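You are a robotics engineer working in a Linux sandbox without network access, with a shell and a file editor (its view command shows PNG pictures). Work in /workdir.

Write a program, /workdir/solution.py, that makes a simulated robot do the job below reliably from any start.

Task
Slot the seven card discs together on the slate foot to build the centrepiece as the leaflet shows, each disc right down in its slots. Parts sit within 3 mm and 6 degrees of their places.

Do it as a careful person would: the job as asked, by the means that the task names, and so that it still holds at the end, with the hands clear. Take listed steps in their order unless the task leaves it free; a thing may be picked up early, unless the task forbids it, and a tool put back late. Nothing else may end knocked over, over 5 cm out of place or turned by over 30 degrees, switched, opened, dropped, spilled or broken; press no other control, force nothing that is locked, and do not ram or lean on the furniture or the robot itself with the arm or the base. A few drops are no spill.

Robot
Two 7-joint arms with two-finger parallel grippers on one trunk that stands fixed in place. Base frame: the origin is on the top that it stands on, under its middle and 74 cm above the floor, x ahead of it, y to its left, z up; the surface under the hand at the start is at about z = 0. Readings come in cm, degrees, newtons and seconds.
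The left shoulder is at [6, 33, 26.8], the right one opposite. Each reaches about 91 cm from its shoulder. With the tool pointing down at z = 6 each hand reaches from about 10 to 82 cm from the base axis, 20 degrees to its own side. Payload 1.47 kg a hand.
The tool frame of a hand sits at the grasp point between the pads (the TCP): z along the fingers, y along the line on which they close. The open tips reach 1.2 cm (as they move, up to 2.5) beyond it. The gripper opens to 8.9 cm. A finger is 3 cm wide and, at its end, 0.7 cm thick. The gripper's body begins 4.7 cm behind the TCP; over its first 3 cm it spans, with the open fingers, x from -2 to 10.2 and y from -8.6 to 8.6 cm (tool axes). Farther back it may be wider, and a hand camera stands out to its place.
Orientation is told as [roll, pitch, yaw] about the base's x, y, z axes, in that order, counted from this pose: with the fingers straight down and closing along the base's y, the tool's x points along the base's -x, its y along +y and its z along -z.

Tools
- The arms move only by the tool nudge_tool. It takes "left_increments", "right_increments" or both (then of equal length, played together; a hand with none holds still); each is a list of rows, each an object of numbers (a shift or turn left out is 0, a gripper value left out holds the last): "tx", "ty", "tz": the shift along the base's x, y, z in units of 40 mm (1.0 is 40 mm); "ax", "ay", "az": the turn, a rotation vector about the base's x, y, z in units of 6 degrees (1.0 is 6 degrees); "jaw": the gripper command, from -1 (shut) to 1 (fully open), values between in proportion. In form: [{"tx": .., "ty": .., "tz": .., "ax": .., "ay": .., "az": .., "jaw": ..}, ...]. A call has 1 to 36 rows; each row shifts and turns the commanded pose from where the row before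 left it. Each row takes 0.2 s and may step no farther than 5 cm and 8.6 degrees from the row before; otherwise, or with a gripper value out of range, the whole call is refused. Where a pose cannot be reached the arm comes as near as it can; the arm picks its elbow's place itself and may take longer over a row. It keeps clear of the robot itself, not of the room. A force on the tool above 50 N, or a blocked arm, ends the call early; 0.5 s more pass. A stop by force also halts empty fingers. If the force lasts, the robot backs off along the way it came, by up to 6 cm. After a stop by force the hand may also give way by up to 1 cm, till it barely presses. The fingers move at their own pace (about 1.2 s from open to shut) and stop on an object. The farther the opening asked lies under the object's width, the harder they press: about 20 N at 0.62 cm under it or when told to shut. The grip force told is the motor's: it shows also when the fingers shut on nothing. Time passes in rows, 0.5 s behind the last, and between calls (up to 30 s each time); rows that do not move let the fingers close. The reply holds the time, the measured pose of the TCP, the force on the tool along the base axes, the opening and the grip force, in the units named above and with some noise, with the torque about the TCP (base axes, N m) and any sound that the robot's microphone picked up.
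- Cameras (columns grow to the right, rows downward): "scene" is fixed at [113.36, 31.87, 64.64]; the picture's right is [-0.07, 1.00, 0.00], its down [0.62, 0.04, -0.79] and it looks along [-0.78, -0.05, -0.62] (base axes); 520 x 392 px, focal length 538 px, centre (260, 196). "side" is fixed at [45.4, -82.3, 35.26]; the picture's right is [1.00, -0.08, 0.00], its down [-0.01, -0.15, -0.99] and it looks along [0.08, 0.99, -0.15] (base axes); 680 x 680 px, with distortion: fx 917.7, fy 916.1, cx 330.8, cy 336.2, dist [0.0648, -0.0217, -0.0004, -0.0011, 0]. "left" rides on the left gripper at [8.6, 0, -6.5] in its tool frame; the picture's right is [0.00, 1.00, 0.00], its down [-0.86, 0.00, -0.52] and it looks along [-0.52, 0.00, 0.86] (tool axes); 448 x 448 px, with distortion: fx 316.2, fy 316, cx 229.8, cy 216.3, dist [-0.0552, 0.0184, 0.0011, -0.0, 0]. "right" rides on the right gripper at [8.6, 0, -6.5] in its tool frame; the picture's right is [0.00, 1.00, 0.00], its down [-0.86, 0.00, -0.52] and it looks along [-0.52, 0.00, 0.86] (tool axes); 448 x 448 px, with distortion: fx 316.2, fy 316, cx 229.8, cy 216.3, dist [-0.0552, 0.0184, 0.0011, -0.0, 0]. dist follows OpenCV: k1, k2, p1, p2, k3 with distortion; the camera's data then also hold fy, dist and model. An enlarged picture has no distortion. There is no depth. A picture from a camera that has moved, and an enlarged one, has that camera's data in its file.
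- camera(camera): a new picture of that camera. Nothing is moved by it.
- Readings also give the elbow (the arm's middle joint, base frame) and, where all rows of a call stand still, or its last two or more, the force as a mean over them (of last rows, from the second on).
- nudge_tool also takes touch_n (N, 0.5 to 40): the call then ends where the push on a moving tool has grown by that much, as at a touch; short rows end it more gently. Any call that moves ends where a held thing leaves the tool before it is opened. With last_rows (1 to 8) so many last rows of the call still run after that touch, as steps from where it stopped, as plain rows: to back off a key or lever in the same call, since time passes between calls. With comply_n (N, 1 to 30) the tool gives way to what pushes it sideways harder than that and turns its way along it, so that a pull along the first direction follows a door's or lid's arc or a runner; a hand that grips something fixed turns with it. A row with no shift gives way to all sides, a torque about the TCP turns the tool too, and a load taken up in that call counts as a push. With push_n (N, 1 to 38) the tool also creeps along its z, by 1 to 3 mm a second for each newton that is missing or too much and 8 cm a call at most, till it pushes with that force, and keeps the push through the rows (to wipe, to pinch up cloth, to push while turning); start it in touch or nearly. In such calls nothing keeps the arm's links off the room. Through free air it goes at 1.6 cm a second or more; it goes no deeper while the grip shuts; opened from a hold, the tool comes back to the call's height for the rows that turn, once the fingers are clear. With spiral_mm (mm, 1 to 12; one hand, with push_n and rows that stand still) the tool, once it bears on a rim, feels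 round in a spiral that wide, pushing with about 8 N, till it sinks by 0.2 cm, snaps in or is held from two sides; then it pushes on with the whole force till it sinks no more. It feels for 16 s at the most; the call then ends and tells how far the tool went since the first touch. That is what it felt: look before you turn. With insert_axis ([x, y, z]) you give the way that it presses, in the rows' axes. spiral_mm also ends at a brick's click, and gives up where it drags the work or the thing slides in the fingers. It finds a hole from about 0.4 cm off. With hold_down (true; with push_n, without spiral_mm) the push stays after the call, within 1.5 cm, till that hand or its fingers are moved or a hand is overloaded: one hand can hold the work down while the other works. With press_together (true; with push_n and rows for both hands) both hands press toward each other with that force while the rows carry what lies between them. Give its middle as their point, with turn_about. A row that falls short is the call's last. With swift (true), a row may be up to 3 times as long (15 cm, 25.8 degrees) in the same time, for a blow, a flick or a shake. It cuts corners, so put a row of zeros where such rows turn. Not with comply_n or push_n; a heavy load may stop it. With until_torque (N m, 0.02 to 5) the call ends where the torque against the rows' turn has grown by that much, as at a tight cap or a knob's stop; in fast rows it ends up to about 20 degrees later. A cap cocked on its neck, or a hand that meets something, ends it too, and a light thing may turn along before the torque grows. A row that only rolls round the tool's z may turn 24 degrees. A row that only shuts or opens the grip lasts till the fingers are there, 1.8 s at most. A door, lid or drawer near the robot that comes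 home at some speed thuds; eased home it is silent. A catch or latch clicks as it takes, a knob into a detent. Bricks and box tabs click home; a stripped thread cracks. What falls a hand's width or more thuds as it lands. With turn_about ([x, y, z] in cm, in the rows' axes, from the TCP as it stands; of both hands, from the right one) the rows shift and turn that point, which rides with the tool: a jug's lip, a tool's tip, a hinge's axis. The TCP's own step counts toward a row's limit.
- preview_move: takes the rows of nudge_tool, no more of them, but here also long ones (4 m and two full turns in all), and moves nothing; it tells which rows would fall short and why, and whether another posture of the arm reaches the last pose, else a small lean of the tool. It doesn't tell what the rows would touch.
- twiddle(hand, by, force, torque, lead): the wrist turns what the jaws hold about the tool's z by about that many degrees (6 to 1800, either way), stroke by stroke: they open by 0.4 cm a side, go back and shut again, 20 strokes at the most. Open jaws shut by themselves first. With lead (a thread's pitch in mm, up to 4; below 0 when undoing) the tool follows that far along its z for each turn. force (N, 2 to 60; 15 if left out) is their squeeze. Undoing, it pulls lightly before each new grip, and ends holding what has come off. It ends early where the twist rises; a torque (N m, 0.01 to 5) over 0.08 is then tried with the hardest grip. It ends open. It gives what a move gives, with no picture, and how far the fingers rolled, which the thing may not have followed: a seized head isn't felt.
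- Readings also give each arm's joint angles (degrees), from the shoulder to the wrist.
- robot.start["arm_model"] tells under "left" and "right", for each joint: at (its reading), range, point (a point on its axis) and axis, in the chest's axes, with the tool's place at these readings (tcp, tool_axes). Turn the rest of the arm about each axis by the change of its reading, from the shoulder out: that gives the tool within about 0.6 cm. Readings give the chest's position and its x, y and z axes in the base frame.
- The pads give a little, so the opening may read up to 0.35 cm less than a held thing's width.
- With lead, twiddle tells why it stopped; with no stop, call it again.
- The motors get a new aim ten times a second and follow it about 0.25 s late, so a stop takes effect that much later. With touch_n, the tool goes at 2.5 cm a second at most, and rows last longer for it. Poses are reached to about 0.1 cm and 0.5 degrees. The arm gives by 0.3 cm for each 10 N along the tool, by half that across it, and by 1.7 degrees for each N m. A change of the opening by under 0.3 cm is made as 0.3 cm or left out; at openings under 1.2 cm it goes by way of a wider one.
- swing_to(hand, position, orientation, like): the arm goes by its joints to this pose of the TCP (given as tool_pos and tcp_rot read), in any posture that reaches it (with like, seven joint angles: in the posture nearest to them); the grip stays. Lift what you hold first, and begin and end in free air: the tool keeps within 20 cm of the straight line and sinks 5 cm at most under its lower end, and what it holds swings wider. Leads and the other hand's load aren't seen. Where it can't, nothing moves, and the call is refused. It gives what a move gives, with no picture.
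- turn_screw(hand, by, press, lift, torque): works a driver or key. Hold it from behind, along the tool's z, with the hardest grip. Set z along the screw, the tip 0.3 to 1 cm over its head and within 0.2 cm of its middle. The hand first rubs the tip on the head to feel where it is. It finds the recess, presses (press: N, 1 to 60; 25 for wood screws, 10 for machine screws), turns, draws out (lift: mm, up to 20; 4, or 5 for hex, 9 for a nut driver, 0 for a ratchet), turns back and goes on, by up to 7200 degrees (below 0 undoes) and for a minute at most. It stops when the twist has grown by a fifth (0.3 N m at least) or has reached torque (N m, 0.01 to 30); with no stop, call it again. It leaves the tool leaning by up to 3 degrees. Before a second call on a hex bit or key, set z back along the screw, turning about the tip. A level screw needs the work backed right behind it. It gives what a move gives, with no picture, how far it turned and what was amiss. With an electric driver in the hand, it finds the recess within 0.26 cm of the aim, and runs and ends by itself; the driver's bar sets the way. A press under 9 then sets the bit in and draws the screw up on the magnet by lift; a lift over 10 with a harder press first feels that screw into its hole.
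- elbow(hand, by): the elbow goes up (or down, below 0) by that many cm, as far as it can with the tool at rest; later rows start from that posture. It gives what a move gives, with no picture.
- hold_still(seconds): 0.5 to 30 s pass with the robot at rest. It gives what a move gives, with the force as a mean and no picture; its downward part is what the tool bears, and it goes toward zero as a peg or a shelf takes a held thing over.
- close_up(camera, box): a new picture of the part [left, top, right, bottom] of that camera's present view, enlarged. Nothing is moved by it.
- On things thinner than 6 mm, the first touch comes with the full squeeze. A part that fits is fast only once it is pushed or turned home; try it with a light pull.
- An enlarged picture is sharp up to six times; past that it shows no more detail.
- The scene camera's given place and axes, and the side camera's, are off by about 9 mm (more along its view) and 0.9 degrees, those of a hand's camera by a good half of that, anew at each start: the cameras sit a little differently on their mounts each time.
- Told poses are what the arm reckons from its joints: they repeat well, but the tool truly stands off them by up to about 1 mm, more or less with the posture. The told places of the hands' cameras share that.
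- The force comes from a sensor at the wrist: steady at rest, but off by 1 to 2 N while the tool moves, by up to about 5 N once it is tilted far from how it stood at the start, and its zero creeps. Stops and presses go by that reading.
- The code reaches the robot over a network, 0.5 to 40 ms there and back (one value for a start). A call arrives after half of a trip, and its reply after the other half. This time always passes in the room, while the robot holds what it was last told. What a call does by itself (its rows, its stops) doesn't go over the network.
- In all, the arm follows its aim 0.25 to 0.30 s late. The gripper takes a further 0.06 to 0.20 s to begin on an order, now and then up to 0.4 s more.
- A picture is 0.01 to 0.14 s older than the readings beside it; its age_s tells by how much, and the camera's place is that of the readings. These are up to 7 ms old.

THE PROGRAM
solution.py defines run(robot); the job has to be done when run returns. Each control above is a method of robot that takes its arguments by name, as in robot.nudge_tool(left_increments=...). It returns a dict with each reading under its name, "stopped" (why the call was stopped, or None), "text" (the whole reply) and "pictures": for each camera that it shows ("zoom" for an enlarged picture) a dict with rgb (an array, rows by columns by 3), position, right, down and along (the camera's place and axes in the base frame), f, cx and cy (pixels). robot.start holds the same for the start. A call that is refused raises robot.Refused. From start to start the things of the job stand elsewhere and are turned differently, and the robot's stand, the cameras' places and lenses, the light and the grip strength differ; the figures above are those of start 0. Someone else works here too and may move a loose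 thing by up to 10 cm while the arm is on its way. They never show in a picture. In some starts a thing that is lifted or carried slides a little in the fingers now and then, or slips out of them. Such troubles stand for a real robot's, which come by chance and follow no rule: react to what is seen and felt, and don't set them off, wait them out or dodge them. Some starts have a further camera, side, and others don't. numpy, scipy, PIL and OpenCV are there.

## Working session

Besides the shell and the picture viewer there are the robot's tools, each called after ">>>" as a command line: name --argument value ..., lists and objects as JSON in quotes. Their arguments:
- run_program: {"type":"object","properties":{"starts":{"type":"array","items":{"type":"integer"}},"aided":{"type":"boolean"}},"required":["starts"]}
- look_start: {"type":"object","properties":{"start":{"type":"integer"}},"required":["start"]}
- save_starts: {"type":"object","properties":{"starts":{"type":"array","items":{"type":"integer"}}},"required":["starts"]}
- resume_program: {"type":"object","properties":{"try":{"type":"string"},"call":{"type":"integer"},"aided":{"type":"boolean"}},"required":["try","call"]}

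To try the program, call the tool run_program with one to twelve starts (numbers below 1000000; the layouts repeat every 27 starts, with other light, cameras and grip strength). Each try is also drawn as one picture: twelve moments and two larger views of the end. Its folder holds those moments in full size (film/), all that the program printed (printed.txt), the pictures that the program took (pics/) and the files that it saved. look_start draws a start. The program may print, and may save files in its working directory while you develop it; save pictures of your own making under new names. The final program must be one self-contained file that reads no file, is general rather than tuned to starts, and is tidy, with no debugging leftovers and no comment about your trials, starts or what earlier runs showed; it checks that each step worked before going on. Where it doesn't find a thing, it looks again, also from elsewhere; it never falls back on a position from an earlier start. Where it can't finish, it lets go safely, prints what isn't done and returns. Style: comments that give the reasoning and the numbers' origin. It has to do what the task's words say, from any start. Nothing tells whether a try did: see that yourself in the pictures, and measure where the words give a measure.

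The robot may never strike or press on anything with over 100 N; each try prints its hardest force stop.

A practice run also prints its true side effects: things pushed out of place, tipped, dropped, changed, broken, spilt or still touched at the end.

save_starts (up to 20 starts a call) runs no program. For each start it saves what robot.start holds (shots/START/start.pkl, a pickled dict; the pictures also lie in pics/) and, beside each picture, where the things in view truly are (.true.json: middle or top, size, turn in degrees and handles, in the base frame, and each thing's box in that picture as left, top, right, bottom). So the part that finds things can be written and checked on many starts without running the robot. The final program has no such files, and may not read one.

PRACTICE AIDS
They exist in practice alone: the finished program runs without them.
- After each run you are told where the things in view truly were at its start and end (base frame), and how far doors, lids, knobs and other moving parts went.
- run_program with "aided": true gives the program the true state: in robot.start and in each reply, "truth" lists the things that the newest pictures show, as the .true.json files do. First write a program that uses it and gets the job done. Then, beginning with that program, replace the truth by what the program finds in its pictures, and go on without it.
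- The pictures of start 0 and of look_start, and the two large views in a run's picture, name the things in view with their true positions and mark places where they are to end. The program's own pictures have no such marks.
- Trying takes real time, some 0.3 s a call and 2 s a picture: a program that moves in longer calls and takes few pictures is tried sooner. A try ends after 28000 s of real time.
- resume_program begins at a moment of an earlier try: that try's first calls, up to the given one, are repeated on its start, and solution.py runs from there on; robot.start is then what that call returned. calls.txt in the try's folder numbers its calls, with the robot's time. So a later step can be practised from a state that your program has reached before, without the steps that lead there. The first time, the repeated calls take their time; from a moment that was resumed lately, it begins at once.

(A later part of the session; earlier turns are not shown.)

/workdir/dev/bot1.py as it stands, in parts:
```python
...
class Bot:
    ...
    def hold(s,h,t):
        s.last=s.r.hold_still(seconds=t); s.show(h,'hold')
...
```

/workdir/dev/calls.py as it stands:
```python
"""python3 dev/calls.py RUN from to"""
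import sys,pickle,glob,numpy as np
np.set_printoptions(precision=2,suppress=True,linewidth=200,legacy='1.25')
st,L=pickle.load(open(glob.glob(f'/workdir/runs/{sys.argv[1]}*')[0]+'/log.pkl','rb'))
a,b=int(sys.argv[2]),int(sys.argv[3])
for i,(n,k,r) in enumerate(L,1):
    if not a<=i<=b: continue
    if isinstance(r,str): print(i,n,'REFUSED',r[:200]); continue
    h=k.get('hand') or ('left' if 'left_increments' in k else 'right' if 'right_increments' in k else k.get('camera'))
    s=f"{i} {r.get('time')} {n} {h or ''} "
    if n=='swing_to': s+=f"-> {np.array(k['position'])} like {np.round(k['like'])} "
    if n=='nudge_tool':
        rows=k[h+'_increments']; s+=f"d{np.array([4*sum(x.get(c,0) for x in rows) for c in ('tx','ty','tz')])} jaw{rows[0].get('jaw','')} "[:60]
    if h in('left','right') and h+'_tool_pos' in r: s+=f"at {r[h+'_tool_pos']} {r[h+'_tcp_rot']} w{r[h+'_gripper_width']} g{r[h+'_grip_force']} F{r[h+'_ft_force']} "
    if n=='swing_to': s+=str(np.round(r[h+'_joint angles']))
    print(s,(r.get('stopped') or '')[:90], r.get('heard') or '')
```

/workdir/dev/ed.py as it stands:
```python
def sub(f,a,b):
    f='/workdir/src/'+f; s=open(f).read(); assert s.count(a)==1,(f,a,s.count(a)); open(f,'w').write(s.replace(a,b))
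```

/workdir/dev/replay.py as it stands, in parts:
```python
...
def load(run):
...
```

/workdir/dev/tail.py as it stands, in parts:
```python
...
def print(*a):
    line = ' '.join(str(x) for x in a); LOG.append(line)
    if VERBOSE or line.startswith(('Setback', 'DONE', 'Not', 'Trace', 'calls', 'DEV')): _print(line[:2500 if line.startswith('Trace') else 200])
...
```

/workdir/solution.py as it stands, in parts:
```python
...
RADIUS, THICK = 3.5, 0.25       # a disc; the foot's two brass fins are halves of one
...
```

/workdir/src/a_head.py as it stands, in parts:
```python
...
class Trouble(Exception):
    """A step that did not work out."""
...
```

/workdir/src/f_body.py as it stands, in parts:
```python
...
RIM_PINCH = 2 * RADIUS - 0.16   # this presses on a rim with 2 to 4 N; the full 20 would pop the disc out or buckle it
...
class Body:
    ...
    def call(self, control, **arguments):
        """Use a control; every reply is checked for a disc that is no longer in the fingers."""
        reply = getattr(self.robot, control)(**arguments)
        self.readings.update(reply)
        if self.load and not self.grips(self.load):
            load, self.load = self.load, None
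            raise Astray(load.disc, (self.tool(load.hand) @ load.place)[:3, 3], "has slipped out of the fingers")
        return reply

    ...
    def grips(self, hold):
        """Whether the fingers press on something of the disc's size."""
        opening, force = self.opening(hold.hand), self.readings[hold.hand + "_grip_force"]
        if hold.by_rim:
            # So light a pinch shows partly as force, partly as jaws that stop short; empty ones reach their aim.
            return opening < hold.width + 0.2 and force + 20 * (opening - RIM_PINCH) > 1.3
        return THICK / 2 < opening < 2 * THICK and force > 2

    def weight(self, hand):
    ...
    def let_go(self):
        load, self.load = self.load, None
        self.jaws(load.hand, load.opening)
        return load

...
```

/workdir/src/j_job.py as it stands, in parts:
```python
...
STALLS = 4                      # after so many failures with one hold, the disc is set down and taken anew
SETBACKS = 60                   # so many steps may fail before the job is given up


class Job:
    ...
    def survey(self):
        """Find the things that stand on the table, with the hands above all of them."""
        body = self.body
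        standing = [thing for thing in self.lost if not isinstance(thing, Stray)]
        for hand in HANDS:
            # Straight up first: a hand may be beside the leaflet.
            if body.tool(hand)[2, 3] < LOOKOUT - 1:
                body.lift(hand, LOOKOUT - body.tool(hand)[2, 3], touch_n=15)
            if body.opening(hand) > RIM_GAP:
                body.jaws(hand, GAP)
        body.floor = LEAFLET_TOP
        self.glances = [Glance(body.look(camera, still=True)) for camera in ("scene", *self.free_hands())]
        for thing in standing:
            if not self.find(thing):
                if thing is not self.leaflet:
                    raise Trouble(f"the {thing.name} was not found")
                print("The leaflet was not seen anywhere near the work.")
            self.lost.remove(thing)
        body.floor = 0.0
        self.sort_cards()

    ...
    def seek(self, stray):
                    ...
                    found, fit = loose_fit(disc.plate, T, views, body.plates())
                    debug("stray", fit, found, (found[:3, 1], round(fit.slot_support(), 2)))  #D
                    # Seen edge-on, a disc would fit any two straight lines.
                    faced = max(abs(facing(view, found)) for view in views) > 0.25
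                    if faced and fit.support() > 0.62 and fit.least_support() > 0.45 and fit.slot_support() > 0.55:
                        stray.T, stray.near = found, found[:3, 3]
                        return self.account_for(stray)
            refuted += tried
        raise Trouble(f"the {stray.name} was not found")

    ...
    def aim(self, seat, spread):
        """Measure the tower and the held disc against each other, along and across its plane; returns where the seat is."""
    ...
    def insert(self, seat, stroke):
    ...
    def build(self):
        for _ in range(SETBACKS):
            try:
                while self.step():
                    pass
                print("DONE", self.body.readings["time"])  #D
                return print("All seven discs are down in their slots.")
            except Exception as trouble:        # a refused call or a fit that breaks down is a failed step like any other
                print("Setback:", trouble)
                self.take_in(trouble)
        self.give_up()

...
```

```bash
cd /workdir; python3 dev/calls.py 061_start143 364 374; python3 dev/calls.py 061_start143 398 408; python3 dev/calls.py 061_start143 428 450; grep -n "Setback" runs/061*/printed.txt | grep -v 137 | head -30; tail -5 runs/061_start137*/printed.txt
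```

```text
364 536.8 nudge_tool right d[ 0.    0.2  -4.59] jaw at [29.5, 5.26, 2.21] [0.1, 2.2, -114.6] w7.71 g0.1 F[0.2, 0.2, 0.7]   
365 538.0 nudge_tool right d[ 0.   -0.06  0.01] jaw at [29.47, 5.14, 2.16] [-0.3, 1.6, -114.7] w7.71 g0.1 F[0.0, -0.2, 0.2]   
366 539.1 nudge_tool right d[0.02 0.04 0.03] jaw at [29.51, 5.25, 2.26] [-0.3, 1.7, -114.7] w7.71 g0.0 F[-0.1, -0.3, 0.5]   
367 540.3 nudge_tool right d[-0.   -0.03 -0.03] jaw at [29.49, 5.15, 2.16] [-0.3, 1.6, -114.7] w7.71 g0.0 F[-0.1, -0.1, 0.4]   
368 541.4 nudge_tool right d[0.01 0.03 0.03] jaw at [29.53, 5.25, 2.26] [-0.3, 1.7, -114.7] w7.71 g0.0 F[-0.2, -0.1, 0.7]   
369 542.2 nudge_tool right d[0. 0. 0.] jaw at [29.53, 5.25, 2.25] [-0.3, 1.6, -114.7] w7.71 g0.0 F[-0.5, -0.2, 0.6]   
370 543.7 hold_still    
371 545.7 nudge_tool right d[0 0 0] jaw0.5370786516853931 at [29.53, 5.24, 2.27] [-0.3, 1.6, -114.6] w6.95 g3.2 F[-0.2, -0.3, 0.6]  stopped in row 1 (right hand): the held thing left the tool; the commanded pose is now the 
372 547.1 nudge_tool right d[0. 0. 2.] jaw at [29.46, 5.15, 4.29] [-0.3, 1.9, -114.6] w6.8 g0.0 F[-0.3, 0.0, 0.3]  stopped in row 1 (right hand): the held thing left the tool; the commanded pose is now the 
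373 548.5 nudge_tool right d[0. 0. 8.] jaw at [29.43, 5.18, 12.29] [-0.3, 1.9, -114.6] w6.8 g0.0 F[-0.4, -0.3, 0.2]   
374 550.7 swing_to right -> [ 43.85 -11.13  42.46] like [30. -5.  0. 90.  0. 95.  0.] at [43.87, -11.15, 42.46] [-0.1, -0.1, -150.0] w6.8 g0.0 F[-0.1, -0.2, 0.3] [37. -5. -6. 90. -0. 95.  0.]  
398 586.0 nudge_tool right d[ 0.04  0.03 -4.94] jaw at [29.37, 5.08, 6.81] [0.6, 1.7, -111.7] w7.71 g0.1 F[-0.1, -0.1, 0.6]   
399 587.0 hold_still    
400 None close_up right   
401 589.6 nudge_tool right d[ 0.1   0.12 -4.64] jaw at [29.49, 5.2, 2.15] [1.0, 1.6, -111.7] w7.71 g0.0 F[-0.1, -0.2, 0.6]   
402 590.4 nudge_tool right d[0. 0. 0.] jaw at [29.49, 5.2, 2.17] [1.0, 1.6, -111.7] w7.71 g0.0 F[0.0, -0.1, 0.8]   
403 591.9 hold_still    
404 593.8 nudge_tool right d[0 0 0] jaw0.5370786516853931 at [29.47, 5.19, 2.11] [1.0, 1.6, -111.7] w6.95 g3.5 F[-0.2, -0.5, 1.1]  stopped in row 1 (right hand): the held thing left the tool; the commanded pose is now the 
405 595.2 nudge_tool right d[0. 0. 2.] jaw at [29.48, 5.22, 4.12] [1.0, 1.8, -111.6] w6.95 g0.7 F[-0.2, -0.4, 0.3]  stopped in row 1 (right hand): the held thing left the tool; the commanded pose is now the 
406 596.5 nudge_tool right d[0. 0. 8.] jaw at [29.5, 5.16, 12.11] [1.0, 1.8, -111.7] w6.88 g0.1 F[-0.1, 0.1, 0.6]   
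407 597.5 nudge_tool right d[0. 0. 3.] jaw at [29.45, 5.15, 15.16] [1.0, 1.8, -111.7] w6.88 g0.1 F[-0.1, -0.2, 0.3]   
408 600.4 swing_to right -> [ 48.22 -21.67  42.46] like [15. -5.  0. 90.  0. 95.  0.] at [48.25, -21.59, 42.43] [-0.2, 0.0, -164.8] w6.88 g0.1 F[0.0, -0.3, 0.4] [15. -5. -0. 90.  0. 95. -0.]  
428 630.6 nudge_tool right d[0 0 0] jaw0.7303370786516854 at [31.75, 9.48, 18.04] [0.2, 0.0, -116.4] w7.68 g0.2 F[-0.1, -0.2, 0.6]   
429 631.9 swing_to right -> [29.54  4.96 11.71] like [ 56.   4.   1. 132.   1.  42.  -6.] at [29.6, 4.92, 11.73] [-0.6, 1.4, -116.5] w7.68 g0.1 F[-0.1, 0.0, 0.7] [ 56.   4.   2. 132.   1.  42.  -6.]  
430 634.5 nudge_tool right d[-0.06  0.04 -5.02] jaw at [29.56, 4.95, 6.67] [-0.6, 1.4, -116.5] w7.68 g0.0 F[0.0, -0.3, 0.8]   
431 635.5 hold_still    
432 None close_up right   
433 638.0 nudge_tool right d[-0.02  0.11 -4.5 ] jaw at [29.55, 5.12, 2.25] [-1.0, 1.4, -116.5] w7.68 g0.1 F[-0.3, 0.3, 0.6]   
434 638.8 nudge_tool right d[0. 0. 0.] jaw at [29.55, 5.11, 2.26] [-1.0, 1.4, -116.5] w7.68 g0.0 F[-0.1, -0.1, 0.4]   
435 640.3 hold_still    
436 641.5 nudge_tool right d[0 0 0] jaw0.5370786516853931 at [29.56, 5.08, 2.16] [-1.0, 1.4, -116.5] w6.95 g1.0 F[-0.2, -0.2, 0.5]   
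437 643.0 nudge_tool right d[0. 0. 2.] jaw at [29.49, 5.04, 4.2] [-1.0, 1.4, -116.5] w6.95 g1.3 F[0.0, -0.3, 0.5]   
438 644.3 nudge_tool right d[0. 0. 8.] jaw at [29.51, 5.04, 12.17] [-1.0, 1.4, -116.5] w6.95 g0.8 F[-0.2, -0.4, 0.3]   
439 645.3 hold_still    
440 None close_up right   
441 649.3 nudge_tool left d[0 0 0] jaw-0.4606741573033708 at [49.71, 33.02, 42.44] [0.2, -0.1, -179.8] w2.39 g0.1 F[0.4, -0.1, -0.3]   
442 652.4 swing_to right -> [42.77 15.78 24.3 ] like [ 54.   7.  -1. 120. -13.  18. 113.] at [42.79, 15.78, 24.33] [-35.2, -2.8, 132.1] w6.95 g1.3 F[-0.7, 0.0, 0.6] [ 59.   7.  -6. 120. -11.  17. 112.]  
443 655.0 swing_to left -> [44.12 31.82 27.99] like [-20.   7. -12. 121.  55. 106. -82.] at [44.14, 31.82, 27.99] [70.8, 31.3, 166.4] w2.39 g0.0 F[0.9, 0.8, 1.1] [-15.   7. -18. 121.  56. 107. -82.]  
444 656.0 hold_still    
445 None close_up right   
446 659.2 nudge_tool left d[-0.4  -6.19 -1.81] jaw at [43.71, 25.61, 26.16] [70.8, 31.3, 166.3] w2.39 g0.1 F[1.1, 0.5, 1.1]   
447 661.9 nudge_tool left d[-0.29 -5.28 -1.5 ] jaw at [43.39, 20.4, 24.67] [70.8, 31.3, 166.3] w2.39 g0.0 F[1.0, 0.6, 1.4]   
448 663.1 nudge_tool left d[ 0.01 -0.05  0.  ] jaw at [43.48, 20.34, 24.66] [70.8, 31.3, 166.3] w2.39 g0.0 F[1.0, 0.8, 1.1]   
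449 664.2 nudge_tool left d[-0.04 -0.01  0.01] jaw at [43.37, 20.29, 24.67] [70.8, 31.3, 166.3] w2.39 g0.0 F[1.1, 0.6, 1.2]   
450 665.4 nudge_tool left d[0.02 0.02 0.  ] jaw at [43.37, 20.29, 24.67] [70.8, 31.3, 166.3] w2.39 g0.2 F[1.1, 0.5, 1.2]   
runs/061_start142/printed.txt:1:Setback: the grey disc has moved
runs/061_start142/printed.txt:3:Setback: the left hand cannot take the grey disc as planned
runs/061_start143/printed.txt:1:Setback: a gold disc has slipped out of the fingers
runs/061_start143/printed.txt:3:Setback: a gold disc had to be shifted
runs/061_start143/printed.txt:5:Setback: a gold disc has slipped out of the fingers
runs/061_start143/printed.txt:7:Setback: a gold disc has slipped out of the fingers
runs/061_start146/printed.txt:1:Setback: the left hand cannot take the gold disc as planned
runs/061_start146/printed.txt:3:Setback: the rack for 4 is not where it was
DEV at call 2370 3469.4
Setback: the loose pink disc was not found
DEV at call 2406 3519.7
Not done: these discs were not seen to be down in their slots: pink, pink, grey, grey, green, green, gold
calls 2406 cpu 803
```

```bash
cd /workdir; cat src/a_head.py | head -120; grep -n "class Trouble" -A40 src/*.py | head -80
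```

```text
"""Build the slotted-disc centrepiece on its slate foot.

The foot, the racks and the leaflet are found by their colours, and then placed exactly by laying
their outlines on the edges in the hand cameras' pictures.  Each disc in the leaflet's order is
taken by its faces, measured in the fingers, lined up over its slots, lowered until it is felt to
be down, and checked in a new picture.  A step that fails raises a Trouble; what is known of the
things is then put right, and the next step is chosen afresh.  That way a thing that was moved is
looked for again, and a disc that was dropped is searched for and picked up from where it lies.

Lengths are in cm, angles in degrees, poses are 4x4 matrices in the robot's base frame.
"""
import contextlib
import heapq
import itertools
import math
from collections import namedtuple

import cv2
import numpy as np
from scipy.optimize import least_squares, linear_sum_assignment
from scipy.spatial import ConvexHull, HalfspaceIntersection
from scipy.spatial.distance import cdist
from scipy.spatial.transform import Rotation

HANDS = ("left", "right")
RANDOM = np.random.default_rng(0)


class Trouble(Exception):
    """A step that did not work out."""


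class NoWay(Trouble):
    """An arm cannot get to where it is wanted."""


class Bump(Trouble):
    """An arm has met something where the way should have been clear."""


class Missing(Trouble):
    """A thing has to be looked for again."""

    def __init__(self, thing, why="is not where it was"):
        super().__init__(f"the {thing.name} {why}")
        self.thing = thing


class Astray(Trouble):
    """A disc is neither in its rack, nor in the fingers, nor in its seat."""

    def __init__(self, disc, near, how):
        super().__init__(f"a {disc.colour} disc {how}")
        self.disc, self.near = disc, near


# ---------------------------------------------------------------- poses

def pose(x=0.0, y=0.0, z=0.0, yaw=0.0, spin=0.0, lean=0.0):
    """A shift, then turns about z (yaw), the new x (lean) and the new y (spin)."""
    T = np.eye(4)
    T[:3, :3] = Rotation.from_euler("ZXY", [yaw, lean, spin], degrees=True).as_matrix()
    T[:3, 3] = x, y, z
    return T


def angles(T):
    """The yaw, spin and lean of a pose."""
    yaw, lean, spin = Rotation.from_matrix(T[:3, :3]).as_euler("ZXY", degrees=True)
    return yaw, spin, lean


def twist(v):
    """The pose for a shift v[:3] and a rotation vector v[3:]."""
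    T = np.eye(4)
    T[:3, :3] = cv2.Rodrigues(np.radians(np.asarray(v[3:], float)))[0]
    T[:3, 3] = v[:3]
    return T


def rotvec(R):
    return Rotation.from_matrix(R[:3, :3]).as_rotvec(degrees=True)


def stride(A, B):
    """The shift and the rotation vector that lead from one pose to another."""
    return np.r_[B[:3, 3] - A[:3, 3], rotvec(B @ inv(A))]


def apart(A, B):
    """By how many degrees two poses are turned against each other."""
    return np.linalg.norm(rotvec(A @ inv(B)))


def inv(T):
    return np.linalg.inv(T)


def carry(T, points):
    return np.asarray(points, float) @ T[:3, :3].T + T[:3, 3]


def unit(v):
    return v / np.maximum(np.linalg.norm(v, axis=-1, keepdims=True), 1e-12)


def wrap(angle, period=360.0):
    return (angle + period / 2) % period - period / 2


DOWN = np.diag([-1.0, 1.0, -1.0, 1.0])      # the tool's axes at roll = pitch = yaw = 0
src/a_head.py:29:class Trouble(Exception):
src/a_head.py-30-    """A step that did not work out."""
src/a_head.py-31-
src/a_head.py-32-
src/a_head.py-33-class NoWay(Trouble):
src/a_head.py-34-    """An arm cannot get to where it is wanted."""
src/a_head.py-35-
src/a_head.py-36-
src/a_head.py-37-class Bump(Trouble):
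src/a_head.py-38-    """An arm has met something where the way should have been clear."""
src/a_head.py-39-
src/a_head.py-40-
src/a_head.py-41-class Missing(Trouble):
src/a_head.py-42-    """A thing has to be looked for again."""
src/a_head.py-43-
src/a_head.py-44-    def __init__(self, thing, why="is not where it was"):
src/a_head.py-45-        super().__init__(f"the {thing.name} {why}")
src/a_head.py-46-        self.thing = thing
src/a_head.py-47-
src/a_head.py-48-
src/a_head.py-49-class Astray(Trouble):
src/a_head.py-50-    """A disc is neither in its rack, nor in the fingers, nor in its seat."""
src/a_head.py-51-
src/a_head.py-52-    def __init__(self, disc, near, how):
src/a_head.py-53-        super().__init__(f"a {disc.colour} disc {how}")
src/a_head.py-54-        self.disc, self.near = disc, near
src/a_head.py-55-
src/a_head.py-56-
src/a_head.py-57-# ---------------------------------------------------------------- poses
src/a_head.py-58-
src/a_head.py-59-def pose(x=0.0, y=0.0, z=0.0, yaw=0.0, spin=0.0, lean=0.0):
src/a_head.py-60-    """A shift, then turns about z (yaw), the new x (lean) and the new y (spin)."""
src/a_head.py-61-    T = np.eye(4)
src/a_head.py-62-    T[:3, :3] = Rotation.from_euler("ZXY", [yaw, lean, spin], degrees=True).as_matrix()
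src/a_head.py-63-    T[:3, 3] = x, y, z
src/a_head.py-64-    return T
src/a_head.py-65-
src/a_head.py-66-
src/a_head.py-67-def angles(T):
src/a_head.py-68-    """The yaw, spin and lean of a pose."""
src/a_head.py-69-    yaw, lean, spin = Rotation.from_matrix(T[:3, :3]).as_euler("ZXY", degrees=True)
```

```bash
cd /workdir; for f in runs/*/printed.txt; do n=$(grep -c "was not found" $f); if [ $n -gt 0 ]; then echo "$f $n $(grep -c 'All seven' $f) $(grep 'was not found' $f | sort | uniq -c | tr '\n' ' ')"; fi; done | tail -40; cat dev/final.sh dev/mk.sh dev/ed.py
```

```text
runs/022_start12/printed.txt 1 0       1 Setback: the rack for 4 was not found 
runs/026_start18/printed.txt 1 0       1 Setback: the rack for 4 was not found 
runs/028_start6/printed.txt 2 0       2 Setback: the foot was not found 
runs/031_start13/printed.txt 36 0      36 Setback: the foot was not found 
runs/041_start24/printed.txt 1 0       1 Setback: the foot was not found 
runs/041_start4/printed.txt 4 0       4 Setback: the foot was not found 
runs/053_start106/printed.txt 1 0       1 Setback: the loose grey disc was not found 
runs/056_start29/printed.txt 3 0       3 Setback: the loose grey disc was not found 
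runs/056_start36/printed.txt 34 0      34 Setback: the loose pink disc was not found 
runs/056_start4/printed.txt 9 0       9 Setback: the loose green disc was not found 
runs/059_start114/printed.txt 1 1       1 Setback: the rack for 4 was not found 
runs/061_start137/printed.txt 59 0      59 Setback: the loose pink disc was not found 
cd /workdir; cat src/*.py | grep -v '  #D$' > solution.py
python3 -c "import solution" && python3 dev/lint.py
cd /workdir; cat src/*.py dev/tail.py > solution.py
[ -n "$1" ] && echo "DROPS = '$1'.split(','); SETBACKS = 36" >> solution.py
python3 -c "import solution"
def sub(f,a,b):
    f='/workdir/src/'+f; s=open(f).read(); assert s.count(a)==1,(f,a,s.count(a)); open(f,'w').write(s.replace(a,b))
```

```bash
cd /workdir; cat > /tmp/e.py <<'E'
import sys; sys.path.insert(0,'dev')
from ed import sub
sub('f_body.py','''            load, self.load = self.load, None
            raise Astray(load.disc''','''            load = self.let_go()        # a disc that just hangs on would else be carried off unawares
            raise Astray(load.disc''')
sub('f_body.py','''        """Whether the fingers press on something of the disc's size."""
        opening, force = self.opening(hold.hand), self.readings[hold.hand + "_grip_force"]
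        if hold.by_rim:
            # So light a pinch shows partly as force, partly as jaws that stop short; empty ones reach their aim.
            return opening < hold.width + 0.2 and force + 20 * (opening - RIM_PINCH) > 1.3
        return THICK / 2 < opening < 2 * THICK and force > 2
''','''        """Whether the jaws have stopped on something of the disc's size; empty ones reach their aim."""
        opening, force = self.opening(hold.hand), self.readings[hold.hand + "_grip_force"]
        if hold.by_rim:
            # So light a pinch shows partly as force, partly as jaws that stop short.
            return opening < hold.width + 0.2 and force + 20 * (opening - RIM_PINCH) > 1.3
        # The force is no guide here: shut jaws show it when empty, and a disc that only slides makes it dip.
        return THICK / 2 < opening < 2 * THICK
''')
sub('a_head.py','''class Astray(Trouble):''','''class Unseen(Trouble):
    """A search has come to nothing."""

    def __init__(self, thing):
        super().__init__(f"the {thing.name} was not found")


class Astray(Trouble):''')
sub('j_job.py','''raise Trouble(f"the {thing.name} was not found")''','''raise Unseen(thing)''')
sub('j_job.py','''raise Trouble(f"the {stray.name} was not found")''','''raise Unseen(stray)''')
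sub('j_job.py','''SETBACKS = 60                   # so many steps may fail before the job is given up
''','''SETBACKS = 60                   # so many steps may fail before the job is given up,
SEARCHES = 6                    # or so many searches, each of which looks from ten places or more
''')
sub('j_job.py','''        for _ in range(SETBACKS):
            try:''','''        troubles = []
        while len(troubles) < SETBACKS and sum(isinstance(trouble, Unseen) for trouble in troubles) < SEARCHES:
            try:''')
sub('j_job.py','''                print("Setback:", trouble)
''','''                print("Setback:", trouble)
                troubles.append(trouble)
''')
E
python3 /tmp/e.py; cat dev/tail.py; grep -n "^THICK\|^RADIUS" src/*.py; sh dev/final.sh; wc solution.py
```

```text
# ---- development only
import pickle, traceback, os, time
np.set_printoptions(precision=2, suppress=True, linewidth=170, legacy='1.25')
SHOTS = []
VERBOSE = os.environ.get('DRAW') or os.environ.get('V')
_print = print
LOG = []
def print(*a):
    line = ' '.join(str(x) for x in a); LOG.append(line)
    if VERBOSE or line.startswith(('Setback', 'DONE', 'Not', 'Trace', 'calls', 'DEV')): _print(line[:2500 if line.startswith('Trace') else 200])
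def draw(view,parts,others=(),scale=1.5):
    im=cv2.resize(view.rgb[:,:,::-1],None,fx=scale,fy=scale,interpolation=cv2.INTER_CUBIC)
    for i,(plate,T) in enumerate(parts):
        pts,n=view.edges(plate,T,[*parts[:i],*parts[i+1:],*others])
        px=view.project(carry(T,pts)); o,w=view.nearest_edge(px,n,2)
        for p,oo,ww in zip(px,o,w):
            cv2.circle(im,tuple(np.rint(((p+0.5)*scale-0.5)*8).astype(int)),7,(0,255,0) if ww>0.1 and abs(oo)<1.3 else (0,0,255),-1,cv2.LINE_AA,3)
    return im
def debug(tag, fit, T, more=""):
    n=len(SHOTS); SHOTS.append(tag)
    print(f"[{n}]", tag, T[:3, 3], np.round(angles(T), 1), "support", [round(float(fit.support(view=k)), 2) for k in range(len(fit.views))], len(fit.weights), more)
    if os.environ.get('DRAW'):
        im=np.hstack([cv2.resize(draw(v, fit.layout(fit.x), fit.others),(672,672)) for v in fit.views])
        cv2.putText(im,f"{n} {tag}",(5,22),0,0.8,(0,255,255),2)
        cv2.imwrite(f"/workdir/view/dbg_{n:03d}.jpg", im)
def debug_trace(trace, T):
    n=len(SHOTS); SHOTS.append('trace'); print(f"[{n}] trace")
    if os.environ.get('DRAW'):
        g=cv2.cvtColor(((trace.gain+1)*127).astype(np.uint8),cv2.COLOR_GRAY2BGR)
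        for p in trace.view.project(carry(T, ring(RADIUS, 60))): cv2.circle(g,tuple(np.clip(np.rint(p),-99,999).astype(int)),1,(0,0,255),-1)
        im=cv2.resize(np.hstack([trace.view.rgb[:,:,::-1],g]),(1344,672)); cv2.putText(im,f"{n} trace",(5,22),0,0.8,(0,255,255),2)
        cv2.imwrite(f"/workdir/view/dbg_{n:03d}.jpg", im)
class Recorder:
    def __init__(s, robot):
        s.robot, s.start, s.Refused, s.log = robot, robot.start, robot.Refused, []
    def __getattr__(s, name):
        def call(**k):
            try:
                r = getattr(s.robot, name)(**k)
            except s.Refused as e:
                s.log.append((name, k, str(e))); print("   REFUSED", name, e); raise
            q = dict(r); q['pictures'] = {c: {a: b for a, b in p.items() if a != 'rgb'} for c, p in r.get('pictures', {}).items()}
            s.log.append((name, k, q))
            if r.get('stopped') and not k.get('touch_n'): print("   STOPPED", len(s.log), name, r['stopped'])
            if name == 'swing_to':
                d = np.array(r[k['hand'] + '_joint angles']) - k['like']
                if np.abs(d).max() > 12: print("   swing off", len(s.log), np.round(k['like']), d.round())
            return r
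        return call
_run = run
def run(robot):
    rec = Recorder(robot); t0 = time.process_time()
    _take_in = Job.take_in
    def take_in(self, trouble):
        if not isinstance(trouble, Trouble): print(traceback.format_exc())
        print("DEV at call", len(rec.log), self.body.readings['time']); _take_in(self, trouble)
    Job.take_in = take_in
    if DROPS: install_drops(rec)
    try:
        resume(rec).build() if RESTORE else _run(rec)
    except Exception:
        print(traceback.format_exc())
    finally:
        st = dict(robot.start); st['pictures'] = {c: {a: b for a, b in p.items() if a != 'rgb'} for c, p in st['pictures'].items()}
        pickle.dump((st, rec.log), open('log.pkl', 'wb'))
        print("calls", len(rec.log), "cpu", round(time.process_time() - t0))
        open('full.txt', 'w').write('\n'.join(LOG) + '\n')
DROPS = RESTORE = False
def resume(rec):
    import base64, zlib
    st, s = pickle.loads(zlib.decompress(base64.b64decode(RESTORE))); now = rec.start; rec.start = st
    job = Job(rec); b = job.body; b.readings.update(now); b.table = s['table']; b.camera_errors = s['errors']; job.lost = []
    for h in HANDS: b.arms[h].cover(GAP)
    for kind, name, T, discs in s['things']:
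        if kind == 'Stray' and T is None:
            t = Stray(Part(DISC[discs[0][0]], None, discs[0][0]), s['near']); b.things.append(t); job.lost.append(t); continue
        if kind == 'Stray':
            t = Stray(Part(DISC[discs[0][0]], None, discs[0][0]), T[:3, 3], T); t.parts[0].place = discs[0][1]; b.things.append(t); continue
        t = next(t for t in b.things if t.name == name); t.T = T
        for x in t.discs(): t.remove(x)
        t.parts += [Part(DISC[c], p, c) for c, p in discs]
        for x in t.discs(): job.looks[x] = [{c: 100 * (c != x.colour) for c in CARDS}]
    if job.lost: job.tower.unsettle()
    goal, step = len(job.tower.discs()) + 1, job.step
    job.step = lambda: (len(job.tower.discs()) < goal or job.tower.unchecked()) and step()
    return job
def install_drops(rec):
    rng = np.random.default_rng(int(abs(hash(rec.start['pictures']['scene']['rgb'].sum())) % 2**31))
    state = {'mode': None, 'done': []}
    def drop(body, hand):
        _print("DEV drop", state['mode'], body.load.disc.colour, (body.tool(hand) @ body.load.place)[:3, 3], "call", len(rec.log)); LOG.append("DEV drop " + state['mode'])
        state['mode'] = None
        rec.nudge_tool(**{hand + "_increments": [{"jaw": 2 * 0.9 / 8.9 - 1}]})
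        body.call("nudge_tool", **{hand + "_increments": [{"jaw": -1.0}]})
    _lift_off, _swing, _lower = Job.lift_off, Body.swing, Job.lower
    def lift_off(self):
        load = self.body.load
        if load.disc not in state['done'] and not load.by_rim:
            state['done'].append(load.disc); state['mode'] = rng.choice(DROPS)
        if state['mode'] == 'rack':
            self.body.move(load.hand, pose(*rng.normal(0, 0.15, 2), rng.uniform(2.5, 8)) @ self.body.tool(load.hand)); drop(self.body, load.hand)
        _lift_off(self)
    def swing(self, hand, goal):
        if state['mode'] == 'swing' and self.load and self.load.hand == hand:
            q = self.planner(hand).way(self.joints(hand), goal)[0]
            q = self.joints(hand) + (q - self.joints(hand)) * rng.uniform(0.2, 0.85)
            _swing(self, hand, q); drop(self, hand)
        _swing(self, hand, goal)
    def lower(self, berth, touch):
        if state['mode'] == 'tower':
            self.body.move(self.body.load.hand, pose(*rng.normal(0, 0.3, 2), rng.uniform(0, 4)) @ self.body.tool(self.body.load.hand)); drop(self.body, self.body.load.hand)
        return _lower(self, berth, touch)
    Job.lift_off, Body.swing, Job.lower = lift_off, swing, lower
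src/b_shapes.py:6:RADIUS, THICK = 3.5, 0.25       # a disc; the foot's two brass fins are halves of one
unused top ['run']
unused methods []
unused attrs set()
UNDEFINED spin top
UNDEFINED flip top
UNDEFINED depth top
UNDEFINED lean top
UNDEFINED self top
2560 lines; long: [(855, 129), (1915, 129)]
['print("The leaflet was not seen anywhere near the work.")', 'return print("All seven discs are down in their slots.")', 'print("Setback:", trouble)', 'print("Not done: these discs were not seen to be down in their slots:"']
  2559  17566 137711 solution.py
```

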